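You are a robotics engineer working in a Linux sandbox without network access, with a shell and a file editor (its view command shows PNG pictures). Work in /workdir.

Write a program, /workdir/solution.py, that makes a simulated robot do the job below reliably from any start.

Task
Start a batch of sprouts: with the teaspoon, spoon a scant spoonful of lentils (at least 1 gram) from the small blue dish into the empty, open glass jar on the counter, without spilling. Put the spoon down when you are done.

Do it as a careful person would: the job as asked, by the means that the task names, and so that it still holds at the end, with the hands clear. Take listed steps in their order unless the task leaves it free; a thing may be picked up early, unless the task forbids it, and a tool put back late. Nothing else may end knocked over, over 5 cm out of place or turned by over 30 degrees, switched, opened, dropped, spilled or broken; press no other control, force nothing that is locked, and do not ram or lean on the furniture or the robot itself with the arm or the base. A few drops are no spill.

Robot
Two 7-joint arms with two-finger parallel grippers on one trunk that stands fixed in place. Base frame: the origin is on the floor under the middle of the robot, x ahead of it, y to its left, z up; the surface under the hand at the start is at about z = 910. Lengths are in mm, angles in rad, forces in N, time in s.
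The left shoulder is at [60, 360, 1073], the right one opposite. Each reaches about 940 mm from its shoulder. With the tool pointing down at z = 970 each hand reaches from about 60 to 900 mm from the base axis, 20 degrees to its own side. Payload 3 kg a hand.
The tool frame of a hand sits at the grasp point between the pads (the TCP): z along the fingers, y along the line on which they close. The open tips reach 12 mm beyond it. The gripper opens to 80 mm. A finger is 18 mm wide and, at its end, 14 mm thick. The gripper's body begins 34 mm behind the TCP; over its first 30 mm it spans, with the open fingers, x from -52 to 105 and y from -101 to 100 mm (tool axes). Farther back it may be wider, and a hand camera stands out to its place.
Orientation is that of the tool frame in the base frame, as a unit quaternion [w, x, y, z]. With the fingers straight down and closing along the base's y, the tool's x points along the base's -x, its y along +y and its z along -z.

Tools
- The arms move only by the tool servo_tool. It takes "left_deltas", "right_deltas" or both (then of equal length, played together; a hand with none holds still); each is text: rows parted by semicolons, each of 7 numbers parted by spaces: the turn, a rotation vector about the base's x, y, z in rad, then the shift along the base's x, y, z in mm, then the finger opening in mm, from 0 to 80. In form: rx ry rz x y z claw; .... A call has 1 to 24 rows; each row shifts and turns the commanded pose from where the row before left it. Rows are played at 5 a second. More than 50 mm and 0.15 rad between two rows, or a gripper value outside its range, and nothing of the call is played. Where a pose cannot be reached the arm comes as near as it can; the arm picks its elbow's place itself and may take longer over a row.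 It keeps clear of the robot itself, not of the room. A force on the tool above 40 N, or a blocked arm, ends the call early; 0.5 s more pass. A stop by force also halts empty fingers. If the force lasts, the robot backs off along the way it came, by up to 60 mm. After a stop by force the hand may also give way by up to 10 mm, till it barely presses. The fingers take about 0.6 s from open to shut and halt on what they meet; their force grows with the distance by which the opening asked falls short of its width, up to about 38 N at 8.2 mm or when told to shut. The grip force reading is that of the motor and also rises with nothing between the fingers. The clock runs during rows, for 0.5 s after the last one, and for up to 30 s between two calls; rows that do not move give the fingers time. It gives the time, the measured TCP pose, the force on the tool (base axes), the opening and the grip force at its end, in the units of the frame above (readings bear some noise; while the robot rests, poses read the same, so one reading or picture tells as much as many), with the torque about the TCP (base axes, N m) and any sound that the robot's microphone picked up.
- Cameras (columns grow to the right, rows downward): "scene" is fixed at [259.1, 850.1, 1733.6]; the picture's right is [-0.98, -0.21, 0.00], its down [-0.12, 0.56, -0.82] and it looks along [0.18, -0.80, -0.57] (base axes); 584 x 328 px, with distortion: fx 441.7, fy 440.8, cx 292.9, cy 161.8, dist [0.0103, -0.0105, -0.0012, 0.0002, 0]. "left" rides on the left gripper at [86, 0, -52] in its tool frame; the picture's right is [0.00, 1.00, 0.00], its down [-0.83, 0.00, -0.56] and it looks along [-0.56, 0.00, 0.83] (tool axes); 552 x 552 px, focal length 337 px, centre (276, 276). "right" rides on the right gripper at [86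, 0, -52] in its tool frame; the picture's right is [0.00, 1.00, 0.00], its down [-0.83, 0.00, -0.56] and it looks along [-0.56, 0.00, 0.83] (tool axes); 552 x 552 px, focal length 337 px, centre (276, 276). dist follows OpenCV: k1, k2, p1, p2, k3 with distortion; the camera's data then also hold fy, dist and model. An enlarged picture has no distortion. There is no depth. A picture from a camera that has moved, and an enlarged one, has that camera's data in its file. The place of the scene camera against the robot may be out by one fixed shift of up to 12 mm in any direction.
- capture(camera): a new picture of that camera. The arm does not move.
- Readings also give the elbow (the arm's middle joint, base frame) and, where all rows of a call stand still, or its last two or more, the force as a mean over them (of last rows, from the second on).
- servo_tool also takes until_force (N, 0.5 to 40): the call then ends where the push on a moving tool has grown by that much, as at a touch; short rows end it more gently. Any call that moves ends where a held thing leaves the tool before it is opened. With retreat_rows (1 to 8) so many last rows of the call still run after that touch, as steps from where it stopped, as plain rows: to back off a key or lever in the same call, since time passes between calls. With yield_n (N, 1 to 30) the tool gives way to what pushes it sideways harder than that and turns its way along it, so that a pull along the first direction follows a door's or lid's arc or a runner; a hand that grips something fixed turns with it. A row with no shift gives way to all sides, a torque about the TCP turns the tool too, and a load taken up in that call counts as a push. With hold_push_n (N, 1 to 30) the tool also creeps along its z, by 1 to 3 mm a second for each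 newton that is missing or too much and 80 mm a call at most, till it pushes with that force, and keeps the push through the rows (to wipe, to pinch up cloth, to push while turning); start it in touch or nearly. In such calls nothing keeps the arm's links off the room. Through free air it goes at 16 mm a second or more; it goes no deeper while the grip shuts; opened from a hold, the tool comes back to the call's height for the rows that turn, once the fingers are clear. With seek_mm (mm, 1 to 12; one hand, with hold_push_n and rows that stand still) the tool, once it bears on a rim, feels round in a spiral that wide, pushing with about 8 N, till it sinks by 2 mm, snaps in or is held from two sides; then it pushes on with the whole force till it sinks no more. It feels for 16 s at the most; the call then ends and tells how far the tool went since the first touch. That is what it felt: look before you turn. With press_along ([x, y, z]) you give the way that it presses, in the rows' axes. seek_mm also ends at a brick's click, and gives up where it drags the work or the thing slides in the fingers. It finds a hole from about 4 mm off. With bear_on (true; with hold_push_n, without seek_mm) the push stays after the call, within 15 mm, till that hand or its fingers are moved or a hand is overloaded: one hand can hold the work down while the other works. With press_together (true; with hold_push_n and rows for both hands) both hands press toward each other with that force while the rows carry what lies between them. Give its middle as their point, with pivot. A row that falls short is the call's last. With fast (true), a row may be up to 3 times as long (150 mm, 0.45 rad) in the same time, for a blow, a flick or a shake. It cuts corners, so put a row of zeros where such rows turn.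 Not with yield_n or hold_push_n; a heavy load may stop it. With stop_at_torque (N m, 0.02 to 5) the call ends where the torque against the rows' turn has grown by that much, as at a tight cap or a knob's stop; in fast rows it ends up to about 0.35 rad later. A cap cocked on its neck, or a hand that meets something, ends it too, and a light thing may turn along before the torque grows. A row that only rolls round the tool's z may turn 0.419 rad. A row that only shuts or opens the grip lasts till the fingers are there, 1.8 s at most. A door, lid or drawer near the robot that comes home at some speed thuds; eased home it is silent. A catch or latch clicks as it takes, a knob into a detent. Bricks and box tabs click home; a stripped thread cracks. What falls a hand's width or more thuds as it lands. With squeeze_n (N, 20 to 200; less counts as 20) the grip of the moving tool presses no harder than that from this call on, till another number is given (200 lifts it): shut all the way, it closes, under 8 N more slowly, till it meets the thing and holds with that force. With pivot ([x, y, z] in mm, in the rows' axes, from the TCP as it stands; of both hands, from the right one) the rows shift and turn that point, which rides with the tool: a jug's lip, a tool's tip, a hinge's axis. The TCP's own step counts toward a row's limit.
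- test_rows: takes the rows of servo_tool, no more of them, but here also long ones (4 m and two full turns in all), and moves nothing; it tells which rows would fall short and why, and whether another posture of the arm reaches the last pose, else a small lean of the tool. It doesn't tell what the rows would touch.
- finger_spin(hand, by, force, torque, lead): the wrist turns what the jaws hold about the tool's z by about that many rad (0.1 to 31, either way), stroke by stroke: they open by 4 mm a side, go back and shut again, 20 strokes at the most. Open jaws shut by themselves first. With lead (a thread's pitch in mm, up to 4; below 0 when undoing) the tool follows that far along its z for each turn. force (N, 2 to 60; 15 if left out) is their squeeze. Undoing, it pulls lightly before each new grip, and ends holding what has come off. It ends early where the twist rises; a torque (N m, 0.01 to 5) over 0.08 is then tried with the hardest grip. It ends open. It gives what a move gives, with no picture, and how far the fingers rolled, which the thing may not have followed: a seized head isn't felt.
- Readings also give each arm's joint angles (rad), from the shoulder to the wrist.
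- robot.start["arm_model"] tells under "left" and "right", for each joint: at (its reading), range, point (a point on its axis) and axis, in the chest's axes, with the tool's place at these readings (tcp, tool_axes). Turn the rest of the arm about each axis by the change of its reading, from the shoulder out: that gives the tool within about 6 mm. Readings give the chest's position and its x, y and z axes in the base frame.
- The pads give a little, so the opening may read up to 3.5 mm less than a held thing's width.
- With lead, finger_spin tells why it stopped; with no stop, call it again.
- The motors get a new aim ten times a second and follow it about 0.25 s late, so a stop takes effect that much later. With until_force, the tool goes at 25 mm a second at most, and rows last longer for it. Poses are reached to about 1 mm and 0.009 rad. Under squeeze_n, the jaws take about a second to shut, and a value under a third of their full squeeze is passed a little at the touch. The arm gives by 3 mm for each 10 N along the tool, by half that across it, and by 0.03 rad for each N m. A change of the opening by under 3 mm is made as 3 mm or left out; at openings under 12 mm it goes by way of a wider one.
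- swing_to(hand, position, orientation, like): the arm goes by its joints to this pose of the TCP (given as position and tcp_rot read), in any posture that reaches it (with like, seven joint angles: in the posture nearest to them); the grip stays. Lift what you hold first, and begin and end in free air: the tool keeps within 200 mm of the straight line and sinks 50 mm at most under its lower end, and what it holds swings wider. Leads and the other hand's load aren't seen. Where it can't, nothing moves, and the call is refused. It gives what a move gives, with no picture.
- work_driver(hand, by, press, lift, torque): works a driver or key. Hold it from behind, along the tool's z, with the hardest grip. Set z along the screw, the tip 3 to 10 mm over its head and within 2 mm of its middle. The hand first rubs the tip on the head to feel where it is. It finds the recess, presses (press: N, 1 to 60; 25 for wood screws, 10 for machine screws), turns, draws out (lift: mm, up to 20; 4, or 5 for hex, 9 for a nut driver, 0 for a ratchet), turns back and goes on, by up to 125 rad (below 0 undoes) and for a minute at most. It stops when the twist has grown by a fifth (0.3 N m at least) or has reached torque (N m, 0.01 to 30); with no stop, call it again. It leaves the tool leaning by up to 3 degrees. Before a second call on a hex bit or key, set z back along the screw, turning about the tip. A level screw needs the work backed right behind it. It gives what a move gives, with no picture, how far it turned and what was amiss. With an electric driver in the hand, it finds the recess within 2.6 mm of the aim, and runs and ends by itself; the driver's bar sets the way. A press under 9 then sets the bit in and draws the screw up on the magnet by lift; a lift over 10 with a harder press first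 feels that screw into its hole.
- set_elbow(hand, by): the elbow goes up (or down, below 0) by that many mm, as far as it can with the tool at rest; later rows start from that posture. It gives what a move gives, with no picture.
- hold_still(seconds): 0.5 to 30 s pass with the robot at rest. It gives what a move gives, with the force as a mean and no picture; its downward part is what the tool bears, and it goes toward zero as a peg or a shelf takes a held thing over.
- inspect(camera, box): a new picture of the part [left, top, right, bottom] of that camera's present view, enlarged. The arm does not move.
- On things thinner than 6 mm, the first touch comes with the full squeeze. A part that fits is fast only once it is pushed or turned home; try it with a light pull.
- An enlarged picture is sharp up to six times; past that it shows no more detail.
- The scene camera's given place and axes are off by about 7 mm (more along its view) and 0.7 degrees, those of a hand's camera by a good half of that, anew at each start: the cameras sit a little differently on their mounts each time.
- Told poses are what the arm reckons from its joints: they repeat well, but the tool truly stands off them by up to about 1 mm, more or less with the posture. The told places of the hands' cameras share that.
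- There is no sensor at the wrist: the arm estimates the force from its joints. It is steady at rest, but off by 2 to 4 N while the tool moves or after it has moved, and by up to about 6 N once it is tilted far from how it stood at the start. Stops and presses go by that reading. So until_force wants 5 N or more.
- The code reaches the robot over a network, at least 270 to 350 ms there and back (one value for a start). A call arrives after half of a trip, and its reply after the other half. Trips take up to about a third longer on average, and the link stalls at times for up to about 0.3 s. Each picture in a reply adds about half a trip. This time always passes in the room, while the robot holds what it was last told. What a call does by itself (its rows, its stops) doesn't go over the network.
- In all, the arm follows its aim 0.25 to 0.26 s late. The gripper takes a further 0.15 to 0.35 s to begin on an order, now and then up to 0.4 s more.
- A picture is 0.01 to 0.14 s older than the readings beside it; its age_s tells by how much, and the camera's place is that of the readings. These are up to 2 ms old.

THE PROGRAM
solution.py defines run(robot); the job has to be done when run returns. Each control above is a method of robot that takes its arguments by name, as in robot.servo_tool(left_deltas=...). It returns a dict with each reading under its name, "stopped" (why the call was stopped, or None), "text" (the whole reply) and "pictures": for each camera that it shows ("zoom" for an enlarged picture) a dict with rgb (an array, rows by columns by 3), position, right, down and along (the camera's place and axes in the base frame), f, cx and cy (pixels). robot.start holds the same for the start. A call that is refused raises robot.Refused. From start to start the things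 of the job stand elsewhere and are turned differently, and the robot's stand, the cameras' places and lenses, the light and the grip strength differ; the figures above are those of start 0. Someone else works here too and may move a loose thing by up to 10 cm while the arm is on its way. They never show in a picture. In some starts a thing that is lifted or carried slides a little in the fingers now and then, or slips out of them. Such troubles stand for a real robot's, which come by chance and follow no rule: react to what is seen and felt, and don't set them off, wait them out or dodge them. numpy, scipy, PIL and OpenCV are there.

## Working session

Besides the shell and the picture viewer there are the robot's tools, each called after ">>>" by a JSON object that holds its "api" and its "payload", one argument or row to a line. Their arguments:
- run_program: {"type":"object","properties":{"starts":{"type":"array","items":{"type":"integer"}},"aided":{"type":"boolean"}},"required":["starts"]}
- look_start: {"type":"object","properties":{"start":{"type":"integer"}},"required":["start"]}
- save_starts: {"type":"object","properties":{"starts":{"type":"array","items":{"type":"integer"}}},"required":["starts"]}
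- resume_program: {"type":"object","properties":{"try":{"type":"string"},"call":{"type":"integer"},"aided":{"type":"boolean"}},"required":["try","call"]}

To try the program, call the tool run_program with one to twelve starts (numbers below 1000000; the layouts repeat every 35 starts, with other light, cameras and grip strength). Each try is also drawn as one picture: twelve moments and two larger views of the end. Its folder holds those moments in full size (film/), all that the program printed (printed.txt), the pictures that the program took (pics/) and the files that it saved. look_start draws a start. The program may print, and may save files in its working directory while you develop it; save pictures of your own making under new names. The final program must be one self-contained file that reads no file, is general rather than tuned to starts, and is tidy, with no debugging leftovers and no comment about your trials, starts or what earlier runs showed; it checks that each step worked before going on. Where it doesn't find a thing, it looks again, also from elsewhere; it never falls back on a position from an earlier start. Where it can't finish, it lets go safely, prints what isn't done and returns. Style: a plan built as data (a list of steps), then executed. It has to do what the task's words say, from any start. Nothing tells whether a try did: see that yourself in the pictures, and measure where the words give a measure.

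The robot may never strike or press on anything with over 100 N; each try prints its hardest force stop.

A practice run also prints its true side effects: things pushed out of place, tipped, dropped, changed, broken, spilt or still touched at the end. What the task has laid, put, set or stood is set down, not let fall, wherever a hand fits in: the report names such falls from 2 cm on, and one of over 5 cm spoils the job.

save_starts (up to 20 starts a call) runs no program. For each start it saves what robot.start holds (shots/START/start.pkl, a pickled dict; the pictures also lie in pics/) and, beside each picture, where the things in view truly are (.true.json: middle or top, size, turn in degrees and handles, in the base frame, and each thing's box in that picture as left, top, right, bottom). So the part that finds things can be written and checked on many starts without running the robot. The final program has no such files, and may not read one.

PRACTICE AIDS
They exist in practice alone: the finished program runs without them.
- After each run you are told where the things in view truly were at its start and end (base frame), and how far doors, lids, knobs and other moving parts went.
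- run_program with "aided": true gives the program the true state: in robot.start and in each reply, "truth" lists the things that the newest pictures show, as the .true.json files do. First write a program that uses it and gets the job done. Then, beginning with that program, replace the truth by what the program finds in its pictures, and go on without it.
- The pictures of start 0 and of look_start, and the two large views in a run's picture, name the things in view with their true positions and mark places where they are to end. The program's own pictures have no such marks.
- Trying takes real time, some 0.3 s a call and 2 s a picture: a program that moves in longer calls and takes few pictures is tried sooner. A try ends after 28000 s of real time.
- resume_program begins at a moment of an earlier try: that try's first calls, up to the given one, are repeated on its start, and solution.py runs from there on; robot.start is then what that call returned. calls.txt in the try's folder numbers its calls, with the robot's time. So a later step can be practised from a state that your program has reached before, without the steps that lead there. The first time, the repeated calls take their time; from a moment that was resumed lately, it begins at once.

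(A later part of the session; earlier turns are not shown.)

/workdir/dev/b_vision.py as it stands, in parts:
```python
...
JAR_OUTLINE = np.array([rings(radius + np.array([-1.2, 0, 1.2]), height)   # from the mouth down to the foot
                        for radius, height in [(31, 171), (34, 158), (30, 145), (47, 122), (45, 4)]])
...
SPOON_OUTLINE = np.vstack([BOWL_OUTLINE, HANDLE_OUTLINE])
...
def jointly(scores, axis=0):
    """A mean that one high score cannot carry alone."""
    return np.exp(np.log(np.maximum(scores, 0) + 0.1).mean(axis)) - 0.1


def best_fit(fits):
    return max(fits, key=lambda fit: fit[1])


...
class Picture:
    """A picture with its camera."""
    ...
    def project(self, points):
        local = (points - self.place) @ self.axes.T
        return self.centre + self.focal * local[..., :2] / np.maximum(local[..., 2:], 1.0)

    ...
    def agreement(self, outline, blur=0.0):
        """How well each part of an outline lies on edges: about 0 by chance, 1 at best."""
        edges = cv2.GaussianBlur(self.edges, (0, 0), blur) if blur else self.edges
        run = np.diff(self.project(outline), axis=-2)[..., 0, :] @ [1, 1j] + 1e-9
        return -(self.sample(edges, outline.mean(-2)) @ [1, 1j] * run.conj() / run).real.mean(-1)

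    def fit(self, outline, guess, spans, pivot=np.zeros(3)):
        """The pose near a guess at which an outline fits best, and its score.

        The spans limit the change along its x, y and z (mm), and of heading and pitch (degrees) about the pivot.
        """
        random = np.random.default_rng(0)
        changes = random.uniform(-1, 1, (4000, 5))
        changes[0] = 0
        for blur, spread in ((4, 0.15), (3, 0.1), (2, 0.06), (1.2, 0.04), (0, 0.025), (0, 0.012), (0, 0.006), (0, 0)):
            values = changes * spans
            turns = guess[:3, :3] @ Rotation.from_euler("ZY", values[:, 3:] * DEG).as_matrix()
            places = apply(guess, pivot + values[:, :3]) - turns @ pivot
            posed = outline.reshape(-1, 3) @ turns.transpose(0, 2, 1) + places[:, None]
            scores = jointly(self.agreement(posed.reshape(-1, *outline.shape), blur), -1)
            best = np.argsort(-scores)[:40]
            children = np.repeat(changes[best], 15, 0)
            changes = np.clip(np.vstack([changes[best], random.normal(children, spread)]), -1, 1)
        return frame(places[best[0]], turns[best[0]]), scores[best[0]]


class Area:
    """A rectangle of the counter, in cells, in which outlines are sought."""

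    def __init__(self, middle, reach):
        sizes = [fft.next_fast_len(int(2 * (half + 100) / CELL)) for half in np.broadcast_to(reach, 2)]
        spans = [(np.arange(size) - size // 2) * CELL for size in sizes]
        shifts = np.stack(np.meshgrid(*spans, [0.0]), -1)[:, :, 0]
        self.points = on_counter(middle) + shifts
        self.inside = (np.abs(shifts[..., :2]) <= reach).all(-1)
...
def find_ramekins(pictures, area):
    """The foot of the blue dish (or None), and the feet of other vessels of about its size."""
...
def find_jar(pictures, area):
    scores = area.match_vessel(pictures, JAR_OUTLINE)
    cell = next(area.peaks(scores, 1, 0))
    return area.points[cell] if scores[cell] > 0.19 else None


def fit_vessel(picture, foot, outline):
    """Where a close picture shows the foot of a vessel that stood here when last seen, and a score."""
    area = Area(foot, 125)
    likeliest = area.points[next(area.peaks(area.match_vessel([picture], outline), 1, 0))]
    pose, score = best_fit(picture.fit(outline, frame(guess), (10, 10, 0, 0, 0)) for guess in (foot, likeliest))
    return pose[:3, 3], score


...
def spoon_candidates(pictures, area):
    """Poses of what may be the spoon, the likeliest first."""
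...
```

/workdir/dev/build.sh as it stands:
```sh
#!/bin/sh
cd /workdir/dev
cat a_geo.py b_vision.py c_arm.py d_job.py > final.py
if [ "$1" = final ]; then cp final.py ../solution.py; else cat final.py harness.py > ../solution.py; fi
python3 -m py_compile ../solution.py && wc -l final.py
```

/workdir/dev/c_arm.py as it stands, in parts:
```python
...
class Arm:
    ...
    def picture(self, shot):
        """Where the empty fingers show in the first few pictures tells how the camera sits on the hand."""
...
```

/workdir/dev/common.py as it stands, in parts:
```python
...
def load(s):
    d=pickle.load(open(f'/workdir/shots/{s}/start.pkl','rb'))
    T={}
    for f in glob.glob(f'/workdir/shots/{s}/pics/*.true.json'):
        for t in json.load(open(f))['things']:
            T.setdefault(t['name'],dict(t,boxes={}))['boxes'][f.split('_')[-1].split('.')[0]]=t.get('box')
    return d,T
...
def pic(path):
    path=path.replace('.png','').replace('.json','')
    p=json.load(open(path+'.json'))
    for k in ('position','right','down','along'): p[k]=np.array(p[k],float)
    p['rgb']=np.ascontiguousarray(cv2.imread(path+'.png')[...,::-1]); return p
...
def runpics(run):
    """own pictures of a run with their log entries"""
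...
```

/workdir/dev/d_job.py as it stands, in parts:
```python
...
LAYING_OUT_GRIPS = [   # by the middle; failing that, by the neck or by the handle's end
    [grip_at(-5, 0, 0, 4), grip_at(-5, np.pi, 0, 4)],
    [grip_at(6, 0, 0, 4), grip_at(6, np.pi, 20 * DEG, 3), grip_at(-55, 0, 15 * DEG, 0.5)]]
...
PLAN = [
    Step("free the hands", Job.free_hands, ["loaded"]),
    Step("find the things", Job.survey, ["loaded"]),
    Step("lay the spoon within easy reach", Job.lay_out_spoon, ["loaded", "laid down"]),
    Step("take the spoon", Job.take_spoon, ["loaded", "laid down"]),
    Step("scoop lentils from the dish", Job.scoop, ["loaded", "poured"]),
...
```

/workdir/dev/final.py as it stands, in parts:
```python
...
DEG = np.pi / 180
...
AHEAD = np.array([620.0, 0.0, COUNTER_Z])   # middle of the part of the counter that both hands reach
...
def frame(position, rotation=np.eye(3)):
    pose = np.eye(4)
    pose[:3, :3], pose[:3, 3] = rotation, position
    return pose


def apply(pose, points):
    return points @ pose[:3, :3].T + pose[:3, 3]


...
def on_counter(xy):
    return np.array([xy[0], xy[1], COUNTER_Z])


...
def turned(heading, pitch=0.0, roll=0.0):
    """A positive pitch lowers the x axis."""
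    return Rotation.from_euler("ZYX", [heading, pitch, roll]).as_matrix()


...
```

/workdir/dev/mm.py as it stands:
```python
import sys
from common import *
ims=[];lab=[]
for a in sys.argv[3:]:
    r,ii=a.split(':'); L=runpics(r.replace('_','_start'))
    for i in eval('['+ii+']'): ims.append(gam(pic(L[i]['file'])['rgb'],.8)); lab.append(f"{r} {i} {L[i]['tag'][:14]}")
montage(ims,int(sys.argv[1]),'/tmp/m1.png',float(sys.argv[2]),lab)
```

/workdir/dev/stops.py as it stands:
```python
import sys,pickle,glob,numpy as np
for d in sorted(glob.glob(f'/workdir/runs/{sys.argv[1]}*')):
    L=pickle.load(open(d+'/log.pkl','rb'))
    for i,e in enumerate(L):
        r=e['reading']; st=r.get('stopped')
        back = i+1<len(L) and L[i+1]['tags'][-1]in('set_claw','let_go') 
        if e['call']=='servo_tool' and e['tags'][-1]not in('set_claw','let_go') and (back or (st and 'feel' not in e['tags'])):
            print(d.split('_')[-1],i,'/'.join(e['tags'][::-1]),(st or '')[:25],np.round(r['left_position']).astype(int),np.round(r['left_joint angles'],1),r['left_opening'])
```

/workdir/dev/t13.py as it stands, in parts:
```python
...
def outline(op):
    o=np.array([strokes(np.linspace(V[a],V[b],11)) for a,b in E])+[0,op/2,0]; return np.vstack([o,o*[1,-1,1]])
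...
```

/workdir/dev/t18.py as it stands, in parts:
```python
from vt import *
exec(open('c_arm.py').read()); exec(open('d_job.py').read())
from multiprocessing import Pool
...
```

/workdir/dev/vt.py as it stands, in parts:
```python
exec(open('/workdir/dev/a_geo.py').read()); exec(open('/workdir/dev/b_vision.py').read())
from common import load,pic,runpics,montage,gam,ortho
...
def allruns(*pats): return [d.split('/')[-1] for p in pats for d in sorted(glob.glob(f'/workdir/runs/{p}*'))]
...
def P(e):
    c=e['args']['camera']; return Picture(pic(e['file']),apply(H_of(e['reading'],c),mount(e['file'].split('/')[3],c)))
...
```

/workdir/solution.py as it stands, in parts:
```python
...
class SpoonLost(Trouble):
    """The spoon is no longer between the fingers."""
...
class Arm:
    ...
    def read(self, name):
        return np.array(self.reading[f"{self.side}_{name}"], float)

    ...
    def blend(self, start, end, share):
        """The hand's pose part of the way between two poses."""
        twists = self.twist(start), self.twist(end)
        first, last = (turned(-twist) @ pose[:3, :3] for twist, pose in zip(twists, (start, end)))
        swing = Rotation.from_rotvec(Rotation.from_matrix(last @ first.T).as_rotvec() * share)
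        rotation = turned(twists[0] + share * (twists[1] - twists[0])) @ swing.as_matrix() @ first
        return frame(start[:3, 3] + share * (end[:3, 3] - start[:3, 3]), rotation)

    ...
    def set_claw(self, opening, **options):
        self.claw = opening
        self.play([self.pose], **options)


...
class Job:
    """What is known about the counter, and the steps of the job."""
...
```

```bash
cd /workdir/dev; for r in 018 019 020; do python3 stops.py $r | grep stopped | cut -c1-90; done; cat > inject.py <<'EOF'

_run2=run
def run(robot):
    key=tuple(np.round(robot.start['left_position']).astype(int)[:2]); mode,arg=MODES[KEYS[key]]; print('MODE',mode,arg)
    first=[1]
    if mode=='grip':
        LAYING_OUT_GRIPS[:]=[[LAYING_OUT_GRIPS[1][arg]],LAYING_OUT_GRIPS[0]]
    if mode in('dish','jar'):
        ap=Job.approach
        def approach(s,v,*a):
            if v.name==mode and first: first.pop(); v.foot=v.foot+[*arg,0]
            return ap(s,v,*a)
        Job.approach=approach
    if mode=='drop':
        ca=Job.carry
        def carry(s,arm,goal,turn):
            if first and _sys._getframe(1).f_code.co_name=='approach':
                first.pop(); ca(s,arm,arm.blend(arm.pose,goal,arg),turn); arm.holding=False; arm.set_claw(16); raise SpoonLost('test drop')
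            ca(s,arm,goal,turn)
        Job.carry=carry
    if mode=='few': globals()['LEAST_GRAMS']=arg
    if mode=='full': globals()['FULL']=arg
    wt=work_through
    globals()['work_through']=lambda p,j,attempts: wt(p,j,min(attempts,4))
    _run2(robot)
EOF
cat > mkinj.py <<'EOF'
import sys,os
from common import *
M=eval(sys.argv[1]); K={tuple(int(v) for v in np.round(load(s)[0]['left_position'])[:2]):s for s in M}
assert len(K)==len(M)
os.system('./build.sh'); open('../solution.py','a').write(f'\nMODES={M}\nKEYS={K}\n'+open('inject.py').read())
EOF
python3 mkinj.py "{1:('grip',2),3:('grip',2),2:('grip',1),17:('grip',0),4:('dish',(-60,-60)),18:('dish',(-20,15)),6:('jar',(-70,70)),7:('jar',(20,10)),12:('jar',(-90,0)),0:('drop',1.0),29:('drop',0.7),26:('drop',0.5)}"
```

```text
start16 30 lay_out_spoon/carry/move/play stopped in row 5 (right h [ 400  520 1300] [-0.3 
start11 16 take_spoon/move/play stopped in row 6 (left ha [ 500 -189  983] [ 0.6  0.5  0.4
start23 157 lay_out_spoon/move/play stopped in row 5 (right h [ 400  520 1300] [-2.2  0.9 
start26 29 take_spoon/move/play stopped in row 8 (left ha [585 -81 999] [ 0.6  0.4  0.3  1
start26 47 take_spoon/move/play stopped in row 5 (left ha [555 -90 976] [ 0.7  0.4  0.2  1
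start26 65 take_spoon/move/play stopped in row 5 (left ha [550 -91 976] [ 0.7  0.4  0.2  1
start37 17 lay_out_spoon/move/play stopped in row 5 (right h [ 400  521 1301] [-0.  -0.5 -
start37 52 take_spoon/move/play stopped in row 6 (left ha [ 609 -188  984] [ 0.5  0.8  0.5
start37 72 take_spoon/move/play stopped in row 6 (left ha [ 599 -190  987] [ 0.6  0.8  0.5
start41 18 take_spoon/move/play stopped in row 5 (left ha [ 550 -140  976] [ 0.6  0.4  0.3
start41 57 take_spoon/move/play stopped in row 7 (left ha [ 488 -212  993] [ 0.8  0.5  0.3
976 final.py
```

>>> {"api": "run_program", "payload": {
  "starts": [1,3,2,17,4,18,6,7,12,0,29,26],
  "aided": true
}}

```text
start 1: the program ran to its end; ended at 329 s after 105 calls; force stops 0; side effects: none; picture: runs/021_start1/film.png
truly, at the start (base frame, mm): teaspoon middle [584.0, -150.0, 917.0], turned -54.0 degrees; lentil dish middle [657.0, 6.0, 933.0], turned 19.0 degrees; mason jar middle [619.0, 136.0, 996.0], turned 12.0 degrees; kitchen scale tare button middle [668.0, -421.0, 929.0], slid to -0.0 (shut 0.0, open 2.0); radish seed dish middle [780.0, -190.0, 933.0], turned -90.0 degrees; kitchen scale middle [750.0, -360.0, 919.0], turned -86.0 degrees; rag middle [768.0, 382.0, 915.0], its own corners [[625.0, 459.0, 911.0], [724.0, 245.0, 911.0], [875.0, 289.0, 924.0], [686.0, 431.0, 914.0]], 61% lying open; radish seed pouch middle [870.0, 264.0, 973.0]
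truly, at the end (base frame, mm): teaspoon middle [553.0, -140.0, 917.0], turned 43.0 degrees; lentil dish middle [657.0, 6.0, 933.0], turned 19.0 degrees; mason jar middle [619.0, 136.0, 996.0], turned 12.0 degrees
truly, parts that move: kitchen scale tare button slides from 0 (shut) to 2 (open) mm: -0 at the start, -0 to -0 on the way, -0 at the end
MODE grip 2
Setback at 'scoop lentils from the dish': the spoon slipped out of the fingers
Setback at 'take the spoon': the spoon slipped out of the fingers
About 1.7 g of lentils are in the jar.

start 3: the program ran to its end; ended at 249 s after 83 calls; force stops 0; side effects: none; picture: runs/021_start3/film.png
truly, at the start (base frame, mm): teaspoon middle [678.0, -78.0, 917.0], turned 50.0 degrees; lentil dish middle [694.0, 75.0, 933.0], turned -1.0 degrees; mason jar middle [637.0, 196.0, 996.0], turned 103.0 degrees; rag middle [818.0, 432.0, 915.0], its own corners [[675.0, 509.0, 911.0], [774.0, 295.0, 911.0], [925.0, 339.0, 924.0], [736.0, 481.0, 914.0]], 61% lying open; radish seed pouch middle [920.0, 314.0, 973.0]
truly, at the end (base frame, mm): teaspoon middle [620.0, -108.0, 917.0], turned 53.0 degrees; lentil dish middle [694.0, 75.0, 933.0], turned -1.0 degrees; mason jar middle [637.0, 196.0, 996.0], turned 103.0 degrees
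truly, parts that move: kitchen scale tare button slides from 0 (shut) to 2 (open) mm: -0 at the start, -0 to -0 on the way, -0 at the end; dial turns from 0 (shut) to 355 (open) degrees: 0 at the start, 0 to 0 on the way, 0 at the end
MODE grip 2
Setback at 'take the spoon': the spoon slipped out of the fingers
Setback at 'take the spoon': the spoon slipped out of the fingers
Setback at 'scoop lentils from the dish': the spoon slipped out of the fingers
Setback at 'take the spoon': the spoon slipped out of the fingers
Not done: take the spoon; scoop lentils from the dish; tip the lentils into the jar; put the spoon down; see that enough is in the jar; take the hands away

start 2: the program ran to its end; ended at 205 s after 66 calls; force stops 0; side effects: none; picture: runs/021_start2/film.png
truly, at the start (base frame, mm): teaspoon middle [649.0, -191.0, 917.0], turned -49.0 degrees; lentil dish middle [600.0, -31.0, 933.0], turned -10.0 degrees; mason jar middle [578.0, 108.0, 996.0], turned -112.0 degrees; kitchen scale tare button middle [668.0, -471.0, 929.0], slid to -0.0 (shut 0.0, open 2.0); radish seed dish middle [780.0, -240.0, 933.0], turned -90.0 degrees
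truly, at the end (base frame, mm): teaspoon middle [646.0, -195.0, 917.0], turned 21.0 degrees; lentil dish middle [600.0, -31.0, 933.0], turned -10.0 degrees; mason jar middle [578.0, 108.0, 996.0], turned -112.0 degrees
truly, parts that move: kitchen scale tare button slides from 0 (shut) to 2 (open) mm: -0 at the start, -0 to -0 on the way, -0 at the end; dial turns from 0 (shut) to 355 (open) degrees: 0 at the start, 0 to 0 on the way, 0 at the end
MODE grip 1
About 1.8 g of lentils are in the jar.

start 17: the program ran to its end; ended at 209 s after 65 calls; force stops 0; side effects: none; picture: runs/021_start17/film.png
truly, at the start (base frame, mm): teaspoon middle [621.0, -186.0, 917.0], turned -77.0 degrees; lentil dish middle [631.0, -27.0, 933.0], turned -83.0 degrees; mason jar middle [652.0, 120.0, 996.0], turned -89.0 degrees; radish seed pouch middle [870.0, 214.0, 973.0]; kitchen scale tare button middle [668.0, -471.0, 929.0], slid to -0.0 (shut 0.0, open 2.0); rag middle [768.0, 332.0, 915.0], its own corners [[625.0, 409.0, 911.0], [724.0, 195.0, 911.0], [875.0, 239.0, 924.0], [686.0, 381.0, 914.0]], 61% lying open; mesh lid middle [800.0, 0.0, 919.0], turned -90.0 degrees; radish seed dish middle [780.0, -240.0, 933.0], turned -90.0 degrees; kitchen scale middle [750.0, -410.0, 919.0], turned -86.0 degrees
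truly, at the end (base frame, mm): teaspoon middle [623.0, -186.0, 917.0], turned 20.0 degrees; lentil dish middle [631.0, -27.0, 933.0], turned -83.0 degrees; mason jar middle [652.0, 120.0, 996.0], turned -89.0 degrees
truly, parts that move: kitchen scale tare button slides from 0 (shut) to 2 (open) mm: -0 at the start, -0 to -0 on the way, -0 at the end; dial turns from 0 (shut) to 355 (open) degrees: 0 at the start, 0 to 0 on the way, 0 at the end
MODE grip 0
About 2.3 g of lentils are in the jar.

start 4: the program ran to its end; ended at 177 s after 58 calls; force stops 0; side effects: none; picture: runs/021_start4/film.png
truly, at the start (base frame, mm): teaspoon middle [580.0, -90.0, 917.0], turned 0.0 degrees; lentil dish middle [632.0, -5.0, 933.0], turned 16.0 degrees; mason jar middle [585.0, 157.0, 996.0], turned -5.0 degrees; kitchen scale tare button middle [668.0, -371.0, 929.0], slid to -0.0 (shut 0.0, open 2.0); kitchen scale middle [750.0, -310.0, 919.0], turned -86.0 degrees; radish seed dish middle [780.0, -140.0, 933.0], turned -90.0 degrees; dial middle [925.0, -400.0, 958.0], turned to 0.0 degrees (shut 0.0, open 355.0); kitchen timer middle [925.0, -400.0, 927.0], turned -105.0 degrees; rag middle [768.0, 432.0, 915.0], its own corners [[625.0, 509.0, 911.0], [724.0, 295.0, 911.0], [875.0, 339.0, 924.0], [686.0, 481.0, 914.0]], 61% lying open; radish seed pouch middle [870.0, 314.0, 973.0]
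truly, at the end (base frame, mm): teaspoon middle [569.0, -90.0, 917.0], turned 0.0 degrees; lentil dish middle [632.0, -5.0, 933.0], turned 16.0 degrees; mason jar middle [585.0, 157.0, 996.0], turned -5.0 degrees
truly, parts that move: kitchen scale tare button slides from 0 (shut) to 2 (open) mm: -0 at the start, -0 to -0 on the way, -0 at the end; dial turns from 0 (shut) to 355 (open) degrees: 0 at the start, 0 to 0 on the way, 0 at the end
MODE dish (-60, -60)
About 2.1 g of lentils are in the jar.

start 18: the program ran to its end; ended at 183 s after 58 calls; force stops 0; side effects: none; picture: runs/021_start18/film.png
truly, at the start (base frame, mm): teaspoon middle [580.0, -190.0, 917.0], turned 0.0 degrees; lentil dish middle [607.0, -73.0, 933.0], turned -152.0 degrees; mason jar middle [594.0, 93.0, 996.0], turned -157.0 degrees; kitchen scale tare button middle [668.0, -471.0, 929.0], slid to -0.0 (shut 0.0, open 2.0); kitchen scale middle [750.0, -410.0, 919.0], turned -86.0 degrees; radish seed dish middle [780.0, -240.0, 933.0], turned -90.0 degrees; rag middle [768.0, 332.0, 915.0], its own corners [[625.0, 409.0, 911.0], [724.0, 195.0, 911.0], [875.0, 239.0, 924.0], [686.0, 381.0, 914.0]], 61% lying open; radish seed pouch middle [870.0, 214.0, 973.0]
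truly, at the end (base frame, mm): teaspoon middle [567.0, -190.0, 917.0], turned 0.0 degrees; lentil dish middle [607.0, -73.0, 933.0], turned -152.0 degrees; mason jar middle [594.0, 93.0, 996.0], turned -157.0 degrees
truly, parts that move: kitchen scale tare button slides from 0 (shut) to 2 (open) mm: -0 at the start, -0 to -0 on the way, -0 at the end
MODE dish (-20, 15)
About 1.7 g of lentils are in the jar.

start 6: the program ran to its end; ended at 181 s after 59 calls; force stops 0; side effects: none; picture: runs/021_start6/film.png
truly, at the start (base frame, mm): teaspoon middle [580.0, -140.0, 917.0], turned 0.0 degrees; lentil dish middle [579.0, 19.0, 933.0], turned -130.0 degrees; mason jar middle [628.0, 151.0, 996.0], turned -101.0 degrees; radish seed pouch middle [870.0, 264.0, 973.0]; rag middle [768.0, 382.0, 915.0], its own corners [[625.0, 459.0, 911.0], [724.0, 245.0, 911.0], [875.0, 289.0, 924.0], [686.0, 431.0, 914.0]], 61% lying open; radish seed dish middle [780.0, -190.0, 933.0], turned -90.0 degrees; mesh lid middle [800.0, 50.0, 919.0], turned -90.0 degrees; kitchen scale tare button middle [668.0, -421.0, 929.0], slid to -0.0 (shut 0.0, open 2.0); kitchen scale middle [750.0, -360.0, 919.0], turned -86.0 degrees
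truly, at the end (base frame, mm): teaspoon middle [580.0, -139.0, 917.0], turned 1.0 degrees; lentil dish middle [579.0, 19.0, 933.0], turned -130.0 degrees; mason jar middle [628.0, 151.0, 996.0], turned -101.0 degrees
truly, parts that move: kitchen scale tare button slides from 0 (shut) to 2 (open) mm: -0 at the start, -0 to -0 on the way, -0 at the end
MODE jar (-70, 70)
About 2.0 g of lentils are in the jar.

start 7: the program did not end by itself; ended at 130 s after 44 calls; force stops 0; side effects: teaspoon is still touched; something was spilt; picture: runs/021_start7/film.png
truly, at the start (base frame, mm): teaspoon middle [629.0, -118.0, 917.0], turned 23.0 degrees; lentil dish middle [620.0, 0.0, 933.0], turned -90.0 degrees; mason jar middle [568.0, 131.0, 996.0], turned 166.0 degrees
truly, at the end (base frame, mm): teaspoon middle [545.0, 87.0, 1111.0], turned 61.0 degrees; lentil dish middle [620.0, 0.0, 933.0], turned -90.0 degrees; mason jar middle [568.0, 131.0, 996.0], turned 166.0 degrees; mesh lid middle [800.0, 50.0, 919.0], turned -90.0 degrees; radish seed dish middle [780.0, -190.0, 933.0], turned -90.0 degrees; radish seed pouch middle [870.0, 264.0, 973.0]; measuring cup middle [930.0, -85.0, 936.0], turned 10.0 degrees; rag middle [768.0, 382.0, 915.0], its own corners [[625.0, 459.0, 911.0], [724.0, 245.0, 911.0], [875.0, 289.0, 924.0], [686.0, 431.0, 914.0]], 61% lying open
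truly, parts that move: kitchen scale tare button slides from 0 (shut) to 2 (open) mm: -0 at the start, -0 to -0 on the way, -0 at the end
MODE jar (20, 10)

start 12: the program ran to its end; ended at 229 s after 74 calls; force stops 0; side effects: none; picture: runs/021_start12/film.png
truly, at the start (base frame, mm): teaspoon middle [657.0, -158.0, 917.0], turned -100.0 degrees; lentil dish middle [684.0, -11.0, 933.0], turned 66.0 degrees; mason jar middle [716.0, 123.0, 996.0], turned 164.0 degrees; radish seed dish middle [830.0, -240.0, 933.0], turned -90.0 degrees
truly, at the end (base frame, mm): teaspoon middle [657.0, -157.0, 917.0], turned 20.0 degrees; lentil dish middle [684.0, -11.0, 933.0], turned 66.0 degrees; mason jar middle [716.0, 123.0, 996.0], turned 164.0 degrees
truly, parts that move: kitchen scale tare button slides from 0 (shut) to 2 (open) mm: -0 at the start, -0 to -0 on the way, -0 at the end
MODE jar (-90, 0)
About 2.2 g of lentils are in the jar.

start 0: the program ran to its end; ended at 330 s after 94 calls; force stops 0; side effects: none; picture: runs/021_start0/film.png
truly, at the start (base frame, mm): teaspoon middle [567.0, -215.0, 917.0], turned -2.0 degrees; lentil dish middle [543.0, -67.0, 933.0], turned 4.0 degrees; mason jar middle [527.0, 117.0, 996.0], turned 62.0 degrees; radish seed pouch middle [820.0, 214.0, 973.0]
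truly, at the end (base frame, mm): teaspoon middle [524.0, -97.0, 950.0], turned 51.0 degrees; lentil dish middle [543.0, -67.0, 933.0], turned 4.0 degrees; mason jar middle [527.0, 117.0, 996.0], turned 62.0 degrees; kitchen scale tare button middle [618.0, -471.0, 929.0], slid to -0.0 (shut 0.0, open 2.0)
truly, parts that move: kitchen scale tare button slides from 0 (shut) to 2 (open) mm: -0 at the start, -0 to -0 on the way, -0 at the end; seed cupboard drawer slides from 0 (shut) to 475 (open) mm: 0 at the start, 0 to 0 on the way, 0 at the end; dial turns from 0 (shut) to 355 (open) degrees: 0 at the start, 0 to 0 on the way, 0 at the end
MODE drop 1.0
Setback at 'scoop lentils from the dish': test drop
Setback at 'lay the spoon within easy reach': the spoon does not lie where it was
Setback at 'lay the spoon within easy reach': the spoon does not lie where it was
Setback at 'lay the spoon within easy reach': the spoon does not lie where it was
Not done: lay the spoon within easy reach; take the spoon; scoop lentils from the dish; tip the lentils into the jar; put the spoon down; see that enough is in the jar; take the hands away

start 29: the program ran to its end; ended at 356 s after 115 calls; force stops 0; side effects: none; picture: runs/021_start29/film.png
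truly, at the start (base frame, mm): teaspoon middle [538.0, -80.0, 917.0], turned 1.0 degrees; lentil dish middle [563.0, 30.0, 933.0], turned -131.0 degrees; mason jar middle [570.0, 160.0, 996.0], turned -90.0 degrees; radish seed dish middle [730.0, -190.0, 933.0], turned -90.0 degrees; kitchen scale middle [700.0, -360.0, 919.0], turned -86.0 degrees; kitchen scale tare button middle [618.0, -421.0, 929.0], slid to -0.0 (shut 0.0, open 2.0); rag middle [718.0, 382.0, 915.0], its own corners [[575.0, 459.0, 911.0], [674.0, 245.0, 911.0], [825.0, 289.0, 924.0], [636.0, 431.0, 914.0]], 61% lying open; radish seed pouch middle [820.0, 264.0, 973.0]; measuring cup middle [880.0, -85.0, 936.0], turned 10.0 degrees
truly, at the end (base frame, mm): teaspoon middle [557.0, -82.0, 917.0], turned 19.0 degrees; lentil dish middle [563.0, 30.0, 933.0], turned -131.0 degrees; mason jar middle [570.0, 160.0, 996.0], turned -90.0 degrees; kitchen scale tare button middle [618.0, -421.0, 929.0], slid to -0.0 (shut 0.0, open 2.0)
truly, parts that move: kitchen scale tare button slides from 0 (shut) to 2 (open) mm: -0 at the start, -0 to -0 on the way, -0 at the end
MODE drop 0.7
Setback at 'scoop lentils from the dish': test drop
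Setback at 'take the spoon': the spoon does not lie where it was
About 2.1 g of lentils are in the jar.

start 26: the program ran to its end; ended at 502 s after 175 calls; force stops 0; side effects: none; picture: runs/021_start26/film.png
truly, at the start (base frame, mm): teaspoon middle [614.0, -70.0, 917.0], turned -13.0 degrees; lentil dish middle [664.0, 50.0, 933.0], turned -161.0 degrees; mason jar middle [572.0, 193.0, 996.0], turned 41.0 degrees; kitchen scale tare button middle [668.0, -371.0, 929.0], slid to -0.0 (shut 0.0, open 2.0); kitchen scale middle [750.0, -310.0, 919.0], turned -86.0 degrees; radish seed dish middle [780.0, -140.0, 933.0], turned -90.0 degrees
truly, at the end (base frame, mm): teaspoon middle [560.0, -67.0, 917.0], turned 77.0 degrees; lentil dish middle [664.0, 50.0, 933.0], turned -161.0 degrees; mason jar middle [572.0, 193.0, 996.0], turned 41.0 degrees
truly, parts that move: kitchen scale tare button slides from 0 (shut) to 2 (open) mm: -0 at the start, -0 to -0 on the way, -0 at the end; dial turns from 0 (shut) to 355 (open) degrees: 0 at the start, 0 to 0 on the way, 0 at the end
MODE drop 0.5
Setback at 'scoop lentils from the dish': test drop
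Setback at 'scoop lentils from the dish': the spoon slipped out of the fingers
Setback at 'scoop lentils from the dish': the spoon has slid too far in the fingers
Setback at 'scoop lentils from the dish': the spoon has slid too far in the fingers
Not done: scoop lentils from the dish; tip the lentils into the jar; put the spoon down; see that enough is in the jar; take the hands away
Setback at 'let go of the spoon': the spoon does not lie where it was
```

```bash
cd /workdir/dev; export OMP_NUM_THREADS=1; ./build.sh; ls ../runs/021_start7 ../runs/021_start7/pics | tr '\n' ' ' | cut -c1-900; echo; cat ../runs/021_start7/printed.txt; tail -16 ../runs/021_start7/calls.txt | cut -c1-200
```

```text
976 final.py
../runs/021_start7: calls.txt film film.png pics printed.txt solution.py  ../runs/021_start7/pics: 000_left.json 000_left.png 000_right.json 000_right.png 000_scene.json 000_scene.png 004_left.json 004_left.png 006_left.json 006_left.png 009_left.json 009_left.png 010_zoom.json 010_zoom.png 012_zoom.json 012_zoom.png 013_zoom.json 013_zoom.png 016_left.json 016_left.png 019_left.json 019_left.png 026_left.json 026_left.png 029_left.json 029_left.png 032_left.json 032_left.png 038_left.json 038_left.png 042_left.json 042_left.png 046_left.json 046_left.png 049_left.json 049_left.png 051_left.json 051_left.png 054_left.json 054_left.png 056_left.json 056_left.png 059_left.json 059_left.png 

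MODE jar (20, 10)
29 84.8 s servo_tool
30 87.9 s servo_tool
31 88.3 s capture
32 92.5 s servo_tool
33 95.6 s servo_tool
34 96.0 s capture
35 106.4 s servo_tool
36 106.8 s capture
37 110.4 s servo_tool
38 110.7 s capture
39 114.2 s servo_tool
40 114.5 s capture
41 119.2 s servo_tool
42 119.5 s capture
43 129.2 s servo_tool
44 129.5 s capture
```

View /workdir/runs/021_start7/film.png

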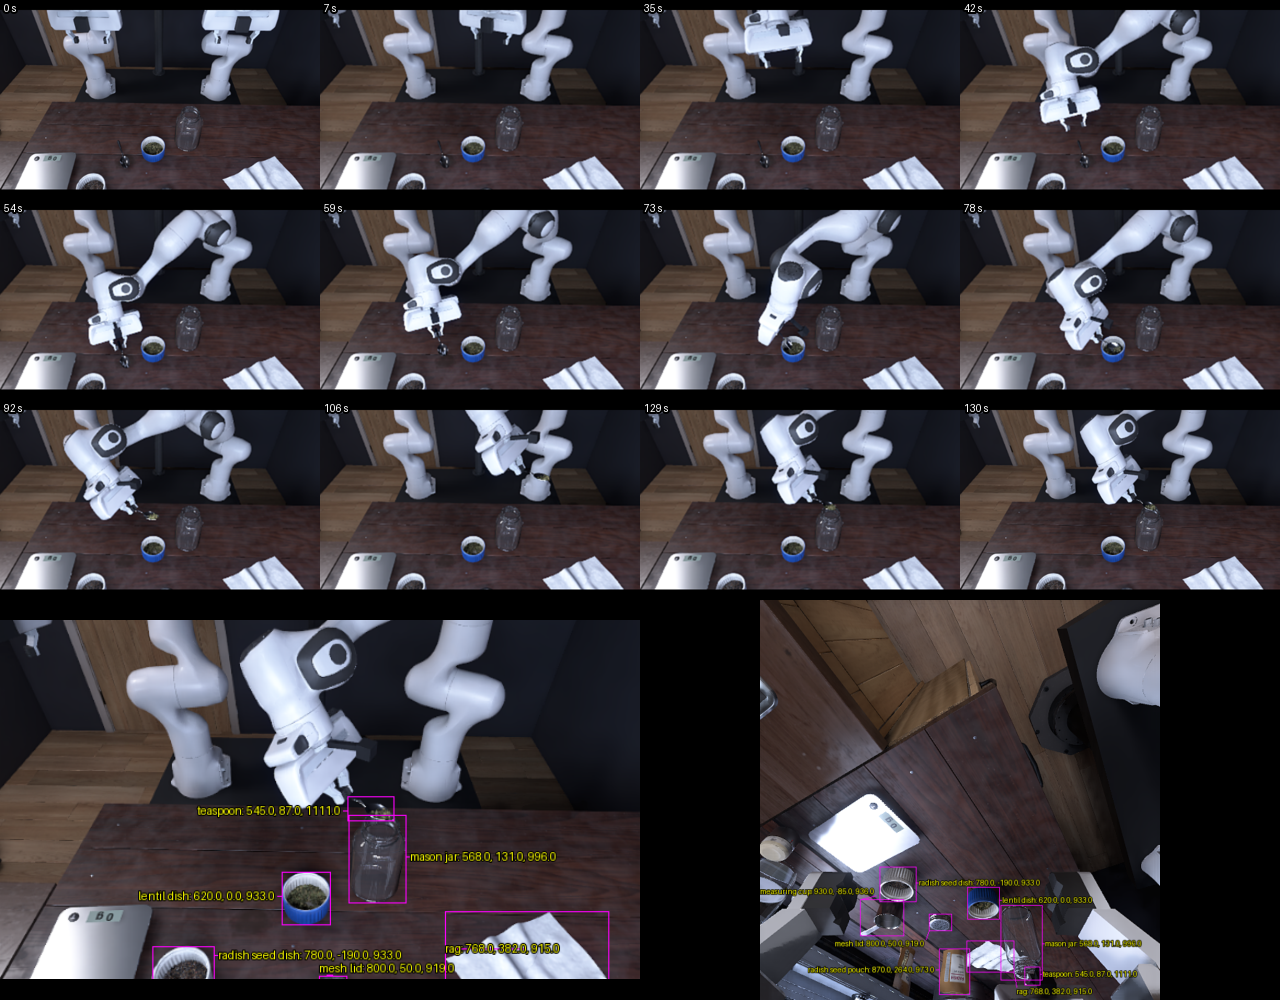

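```bash
cd /workdir/dev; export OMP_NUM_THREADS=1; free -m | head -2; cat /sys/fs/cgroup/memory.max /sys/fs/cgroup/memory.events /sys/fs/cgroup/memory.peak 2>&1 | tr '\n' ' '; echo; cat > t19.py <<'EOF'
from vt import *
import resource
def mb(): return resource.getrusage(resource.RUSAGE_SELF).ru_maxrss//1024
def Q(n): s=pic(f'/workdir/runs/021_start7/pics/{n}_left'); return Picture(s,s['position'])
print('base',mb()); ps=[Q(n) for n in('004','006','009')]; A=Area(AHEAD,(270,420)); t=time.time()
find_ramekins(ps,A); find_jar(ps,A); print('vessels',mb(),time.time()-t); t=time.time()
spoon_candidates(ps,A); print('spoon',mb(),time.time()-t); t=time.time()
print(fit_vessel(Q('059'),on_counter([568,131]),JAR_OUTLINE[:-1]),mb(),time.time()-t)
EOF
python3 t19.py; python3 - <<'EOF'
from common import *
for i,e in enumerate(runpics('021_start26')):
    if not e['tag'].startswith('survey'): t=e['truth']['teaspoon']; print(i,e['tag'][:22],t['centre'],t['yaw'],t['tilt'],end=' | ')
EOF
```

```text
               total        used        free      shared  buff/cache   available
Mem:            3984         287        3772          13          97        3697
cat: /sys/fs/cgroup/memory.max: No such file or directory cat: /sys/fs/cgroup/memory.events: No such file or directory cat: /sys/fs/cgroup/memory.peak: No such file or directory 
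base 79
vessels 251 2.034715175628662
spoon 296 17.17148494720459
(array([569.64, 134.13, 910.  ]), np.float64(0.25665925568726233)) 913 6.555525064468384
6 lay_out_spoon/grasp/co [614.0, -70.0, 917.0] -13.0 0 | 7 lay_out_spoon/grasp/co [614.0, -70.0, 917.0] -13.0 0 | 8 lay_out_spoon/lay/conf [612.0, -69.0, 917.0] 20.0 0 | 9 take_spoon/grasp/confi [612.0, -69.0, 917.0] 20.0 0 | 10 take_spoon/grasp/confi [612.0, -69.0, 917.0] 20.0 0 | 11 take_spoon/look_at_spo [612.0, -69.0, 992.0] 20.0 0 | 18 take_spoon/grasp/confi [654.0, -74.0, 917.0] 42.0 176 | 19 take_spoon/grasp/confi [654.0, -74.0, 917.0] 42.0 176 | 20 take_spoon/look_at_spo [654.0, -75.0, 993.0] 41.0 177 | 27 take_spoon/grasp/confi [578.0, -64.0, 917.0] 54.0 176 | 28 take_spoon/grasp/confi [578.0, -64.0, 917.0] 54.0 176 | 29 take_spoon/look_at_spo [577.0, -64.0, 993.0] 53.0 177 | 30 scoop/approach/look_at [628.0, -7.0, 1023.0] 55.0 167 | 31 scoop/approach/look_at [645.0, 24.0, 1022.0] 55.0 140 | 32 scoop/look_at_spoon [639.0, 16.0, 967.0] 56.0 170 | 33 scoop/load/look_at_spo [638.0, 15.0, 983.0] 55.0 175 | 34 scoop/approach/look_at [613.0, 15.0, 1025.0] 35.0 167 | 35 scoop/approach/look_at [637.0, 32.0, 1022.0] 35.0 140 | 36 scoop/look_at_spoon [629.0, 26.0, 969.0] 36.0 170 | 37 scoop/load/look_at_spo [627.0, 26.0, 982.0] 35.0 175 | 38 scoop/approach/look_at [645.0, -17.0, 1024.0] 75.0 162 | 39 scoop/approach/look_at [655.0, 20.0, 1022.0] 75.0 139 | 40 scoop/look_at_spoon [653.0, 9.0, 969.0] 75.0 170 | 41 scoop/load/look_at_spo [652.0, 8.0, 980.0] 75.0 176 | 42 scoop/approach/look_at [628.0, -1.0, 1027.0] 55.0 164 | 43 scoop/approach/look_at [646.0, 25.0, 1024.0] 55.0 138 | 44 free_hands/lay/confirm [572.0, -72.0, 917.0] 54.0 176 | 51 take_spoon/grasp/confi [572.0, -72.0, 917.0] 54.0 176 | 52 take_spoon/grasp/confi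 [572.0, -72.0, 917.0] 54.0 176 | 53 take_spoon/look_at_spo [571.0, -72.0, 992.0] 53.0 176 | 54 scoop/approach/look_at [629.0, -4.0, 1024.0] 55.0 167 | 55 scoop/approach/look_at [646.0, 24.0, 1022.0] 55.0 140 | 56 scoop/look_at_spoon [639.0, 16.0, 968.0] 56.0 170 | 57 scoop/load/look_at_spo [638.0, 15.0, 982.0] 55.0 174 | 58 scoop/approach/look_at [612.0, 16.0, 1027.0] 37.0 162 | 59 scoop/approach/look_at [638.0, 34.0, 1024.0] 36.0 137 | 60 scoop/look_at_spoon [627.0, 25.0, 969.0] 37.0 164 | 61 scoop/load/look_at_spo [628.0, 26.0, 985.0] 36.0 165 | 62 scoop/approach/look_at [646.0, -8.0, 1032.0] 78.0 152 | 63 scoop/approach/look_at [655.0, 24.0, 1030.0] 77.0 132 | 64 free_hands/lay/confirm [560.0, -67.0, 917.0] 77.0 0 | 
```

```bash
cd /workdir/dev; export OMP_NUM_THREADS=1; for s in 1 3 26; do python3 stops.py 021_start$s | grep "start$s .*scoop.*stopped" | cut -c1-90; done; python3 mm.py 6 0.5 021_26:9,10,11,18,19,20 021_0:12,13,14,15,16,17; python3 - <<'EOF'
from common import *
e=runpics('021_start0')[-1]; print(e['truth']['teaspoon'])
e=runpics('021_start26')[19]; print(e['truth']['teaspoon'])
EOF
```

```text
start1 35 scoop/approach/carry/move/play stopped in row 10 (left h [ 600  -94 1027] [ 0.5 
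start3 60 scoop/approach/carry/move/play stopped in row 7 (left ha [ 642  -62 1022] [ 0.2 
start26 54 scoop/approach/carry/carry/move/play stopped in row 7 (left ha [ 614  -40 1032]
{'name': 'teaspoon', 'centre': [524.0, -97.0, 950.0], 'size': [140.0, 34.0, 14.0], 'yaw': 51.0, 'tilt': 20, 'foot_top_z': [919.0, 981.0], 'handles': [[512.0, -111.0, 959.0]]}
{'name': 'teaspoon', 'centre': [654.0, -74.0, 917.0], 'size': [140.0, 34.0, 14.0], 'yaw': 42.0, 'tilt': 176, 'foot_top_z': [906.0, 928.0], 'handles': [[639.0, -88.0, 917.0]]}
```

View /tmp/m1.png

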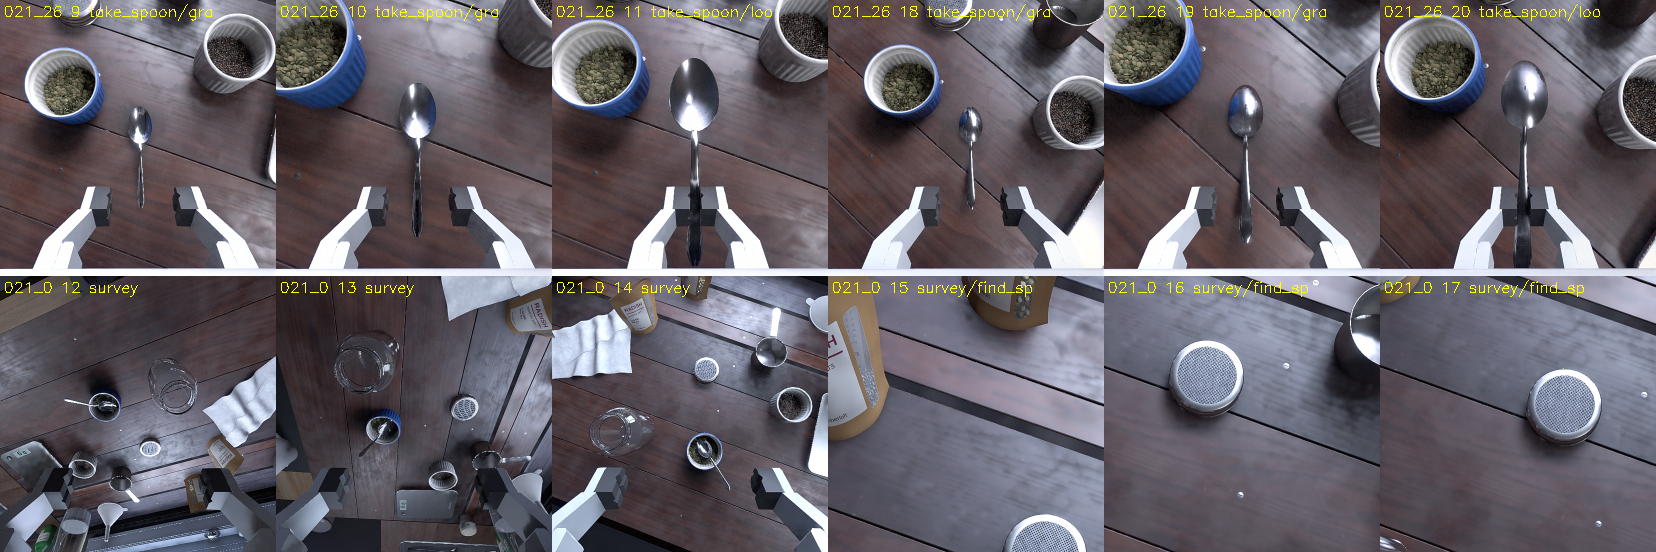

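```bash
cd /workdir/dev; export OMP_NUM_THREADS=1
python3 - <<'EOF'
s=open('b_vision.py').read()
a=s.index('    def fit(self'); b=s.index('class Area')
s=s[:a].rstrip()+'''


def fit(pictures, outline, guess, spans, pivot=np.zeros(3)):
    """The pose near a guess at which an outline fits the pictures best, and its score.

    The spans limit the change along its x, y and z (mm), and of heading and pitch (degrees) about the pivot.
    """
    random = np.random.default_rng(0)
    changes = random.uniform(-1, 1, (min(20 ** np.count_nonzero(spans), 4000), 5))
    changes[0] = 0
    for blur, spread in ((4, 0.15), (3, 0.1), (2, 0.06), (1.2, 0.04), (0, 0.025), (0, 0.012), (0, 0.006), (0, 0)):
        values = changes * spans
        turns = guess[:3, :3] @ Rotation.from_euler("ZY", values[:, 3:] * DEG).as_matrix()
        places = apply(guess, pivot + values[:, :3]) - turns @ pivot
        posed = (outline.reshape(-1, 3) @ turns.transpose(0, 2, 1) + places[:, None]).reshape(-1, *outline.shape)
        scores = jointly(np.mean([picture.agreement(posed, blur) for picture in pictures], 0), -1)
        best = np.argsort(-scores)[:40]
        children = np.repeat(changes[best], 15, 0)
        changes = np.clip(np.vstack([changes[best], random.normal(children, spread)]), -1, 1)
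    return frame(places[best[0]], turns[best[0]]), scores[best[0]]


'''+s[b:]
s=s.replace('picture.fit(','fit([picture], ').replace('key=lambda fit: fit[1]','key=lambda found: found[1]')
open('b_vision.py','w').write(s)
s=open('c_arm.py').read().replace('picture.fit(','fit([picture], '); open('c_arm.py','w').write(s)
s=open('vt.py').read().replace('p.fit(','fit([p],'); open('vt.py','w').write(s)
EOF
python3 t19.py; cat > t20.py <<'EOF'
from vt import *
from multiprocessing import Pool
OV=frame([0,0,13.5],turned(0,4*DEG,np.pi))
def one(run):
    cv2.setNumThreads(0); L=[]
    for i,e in enumerate(runpics(run)):
        z='find_spoon' in e['tag']
        if 'confirm_lying' in e['tag'] or z:
            p=P(e); t=e['truth']['teaspoon']; T=frame(on_counter(t['centre']),turned(t['yaw']*DEG))
            if np.abs(p.project(T[:3,3])[0]-276)>20: continue
            o=[]
            for O in (SPOON_OUTLINE,apply(OV,SPOON_OUTLINE)): o.append(fit([p],O,T,(12,6,2,3,0))[1])
            L.append([z,t['tilt']>90,*o,o[0]-o[1]])
    return L
with Pool(2) as p: R=np.vstack(p.map(one,[r for r in allruns(*sys.argv[1:]) if r not in('021_start7','021_start0')],1))
for z in(0,1):
    for f in(0,1):
        m=(R[:,0]==z)&(R[:,1]==f); print('zoom',z,'flipped',m.sum(),f,np.percentile(R[m,4],[0,3,10,50,90,100]))
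print(R[R[:,1]==1])
EOF
time python3 t20.py 020_start3 021
```

```text
base 79
vessels 251 1.8992729187011719
spoon 296 16.266446828842163
(array([569.63, 134.08, 910.  ]), np.float64(0.2566401016413763)) 296 3.4269537925720215
zoom 0 flipped 97 0 [0.02 0.03 0.04 0.08 0.2  0.34]
zoom 0 flipped 7 1 [-0.25 -0.25 -0.24 -0.08 -0.04 -0.03]
zoom 1 flipped 44 0 [-0.    0.    0.02  0.15  0.24  0.3 ]
zoom 1 flipped 3 1 [-0.15 -0.14 -0.12 -0.02 -0.    0.  ]
[[ 1.    1.    0.43  0.58 -0.15]
 [ 0.    1.    0.46  0.54 -0.08]
 [ 0.    1.    0.45  0.67 -0.23]
 [ 1.    1.    0.6   0.6   0.  ]
 [ 0.    1.    0.49  0.54 -0.05]
 [ 0.    1.    0.51  0.76 -0.25]
 [ 0.    1.    0.46  0.49 -0.03]
 [ 1.    1.    0.63  0.65 -0.02]
 [ 0.    1.    0.46  0.52 -0.07]
 [ 0.    1.    0.51  0.71 -0.2 ]]
real	1m28.432s
user	2m39.696s
sys	0m9.116s
```

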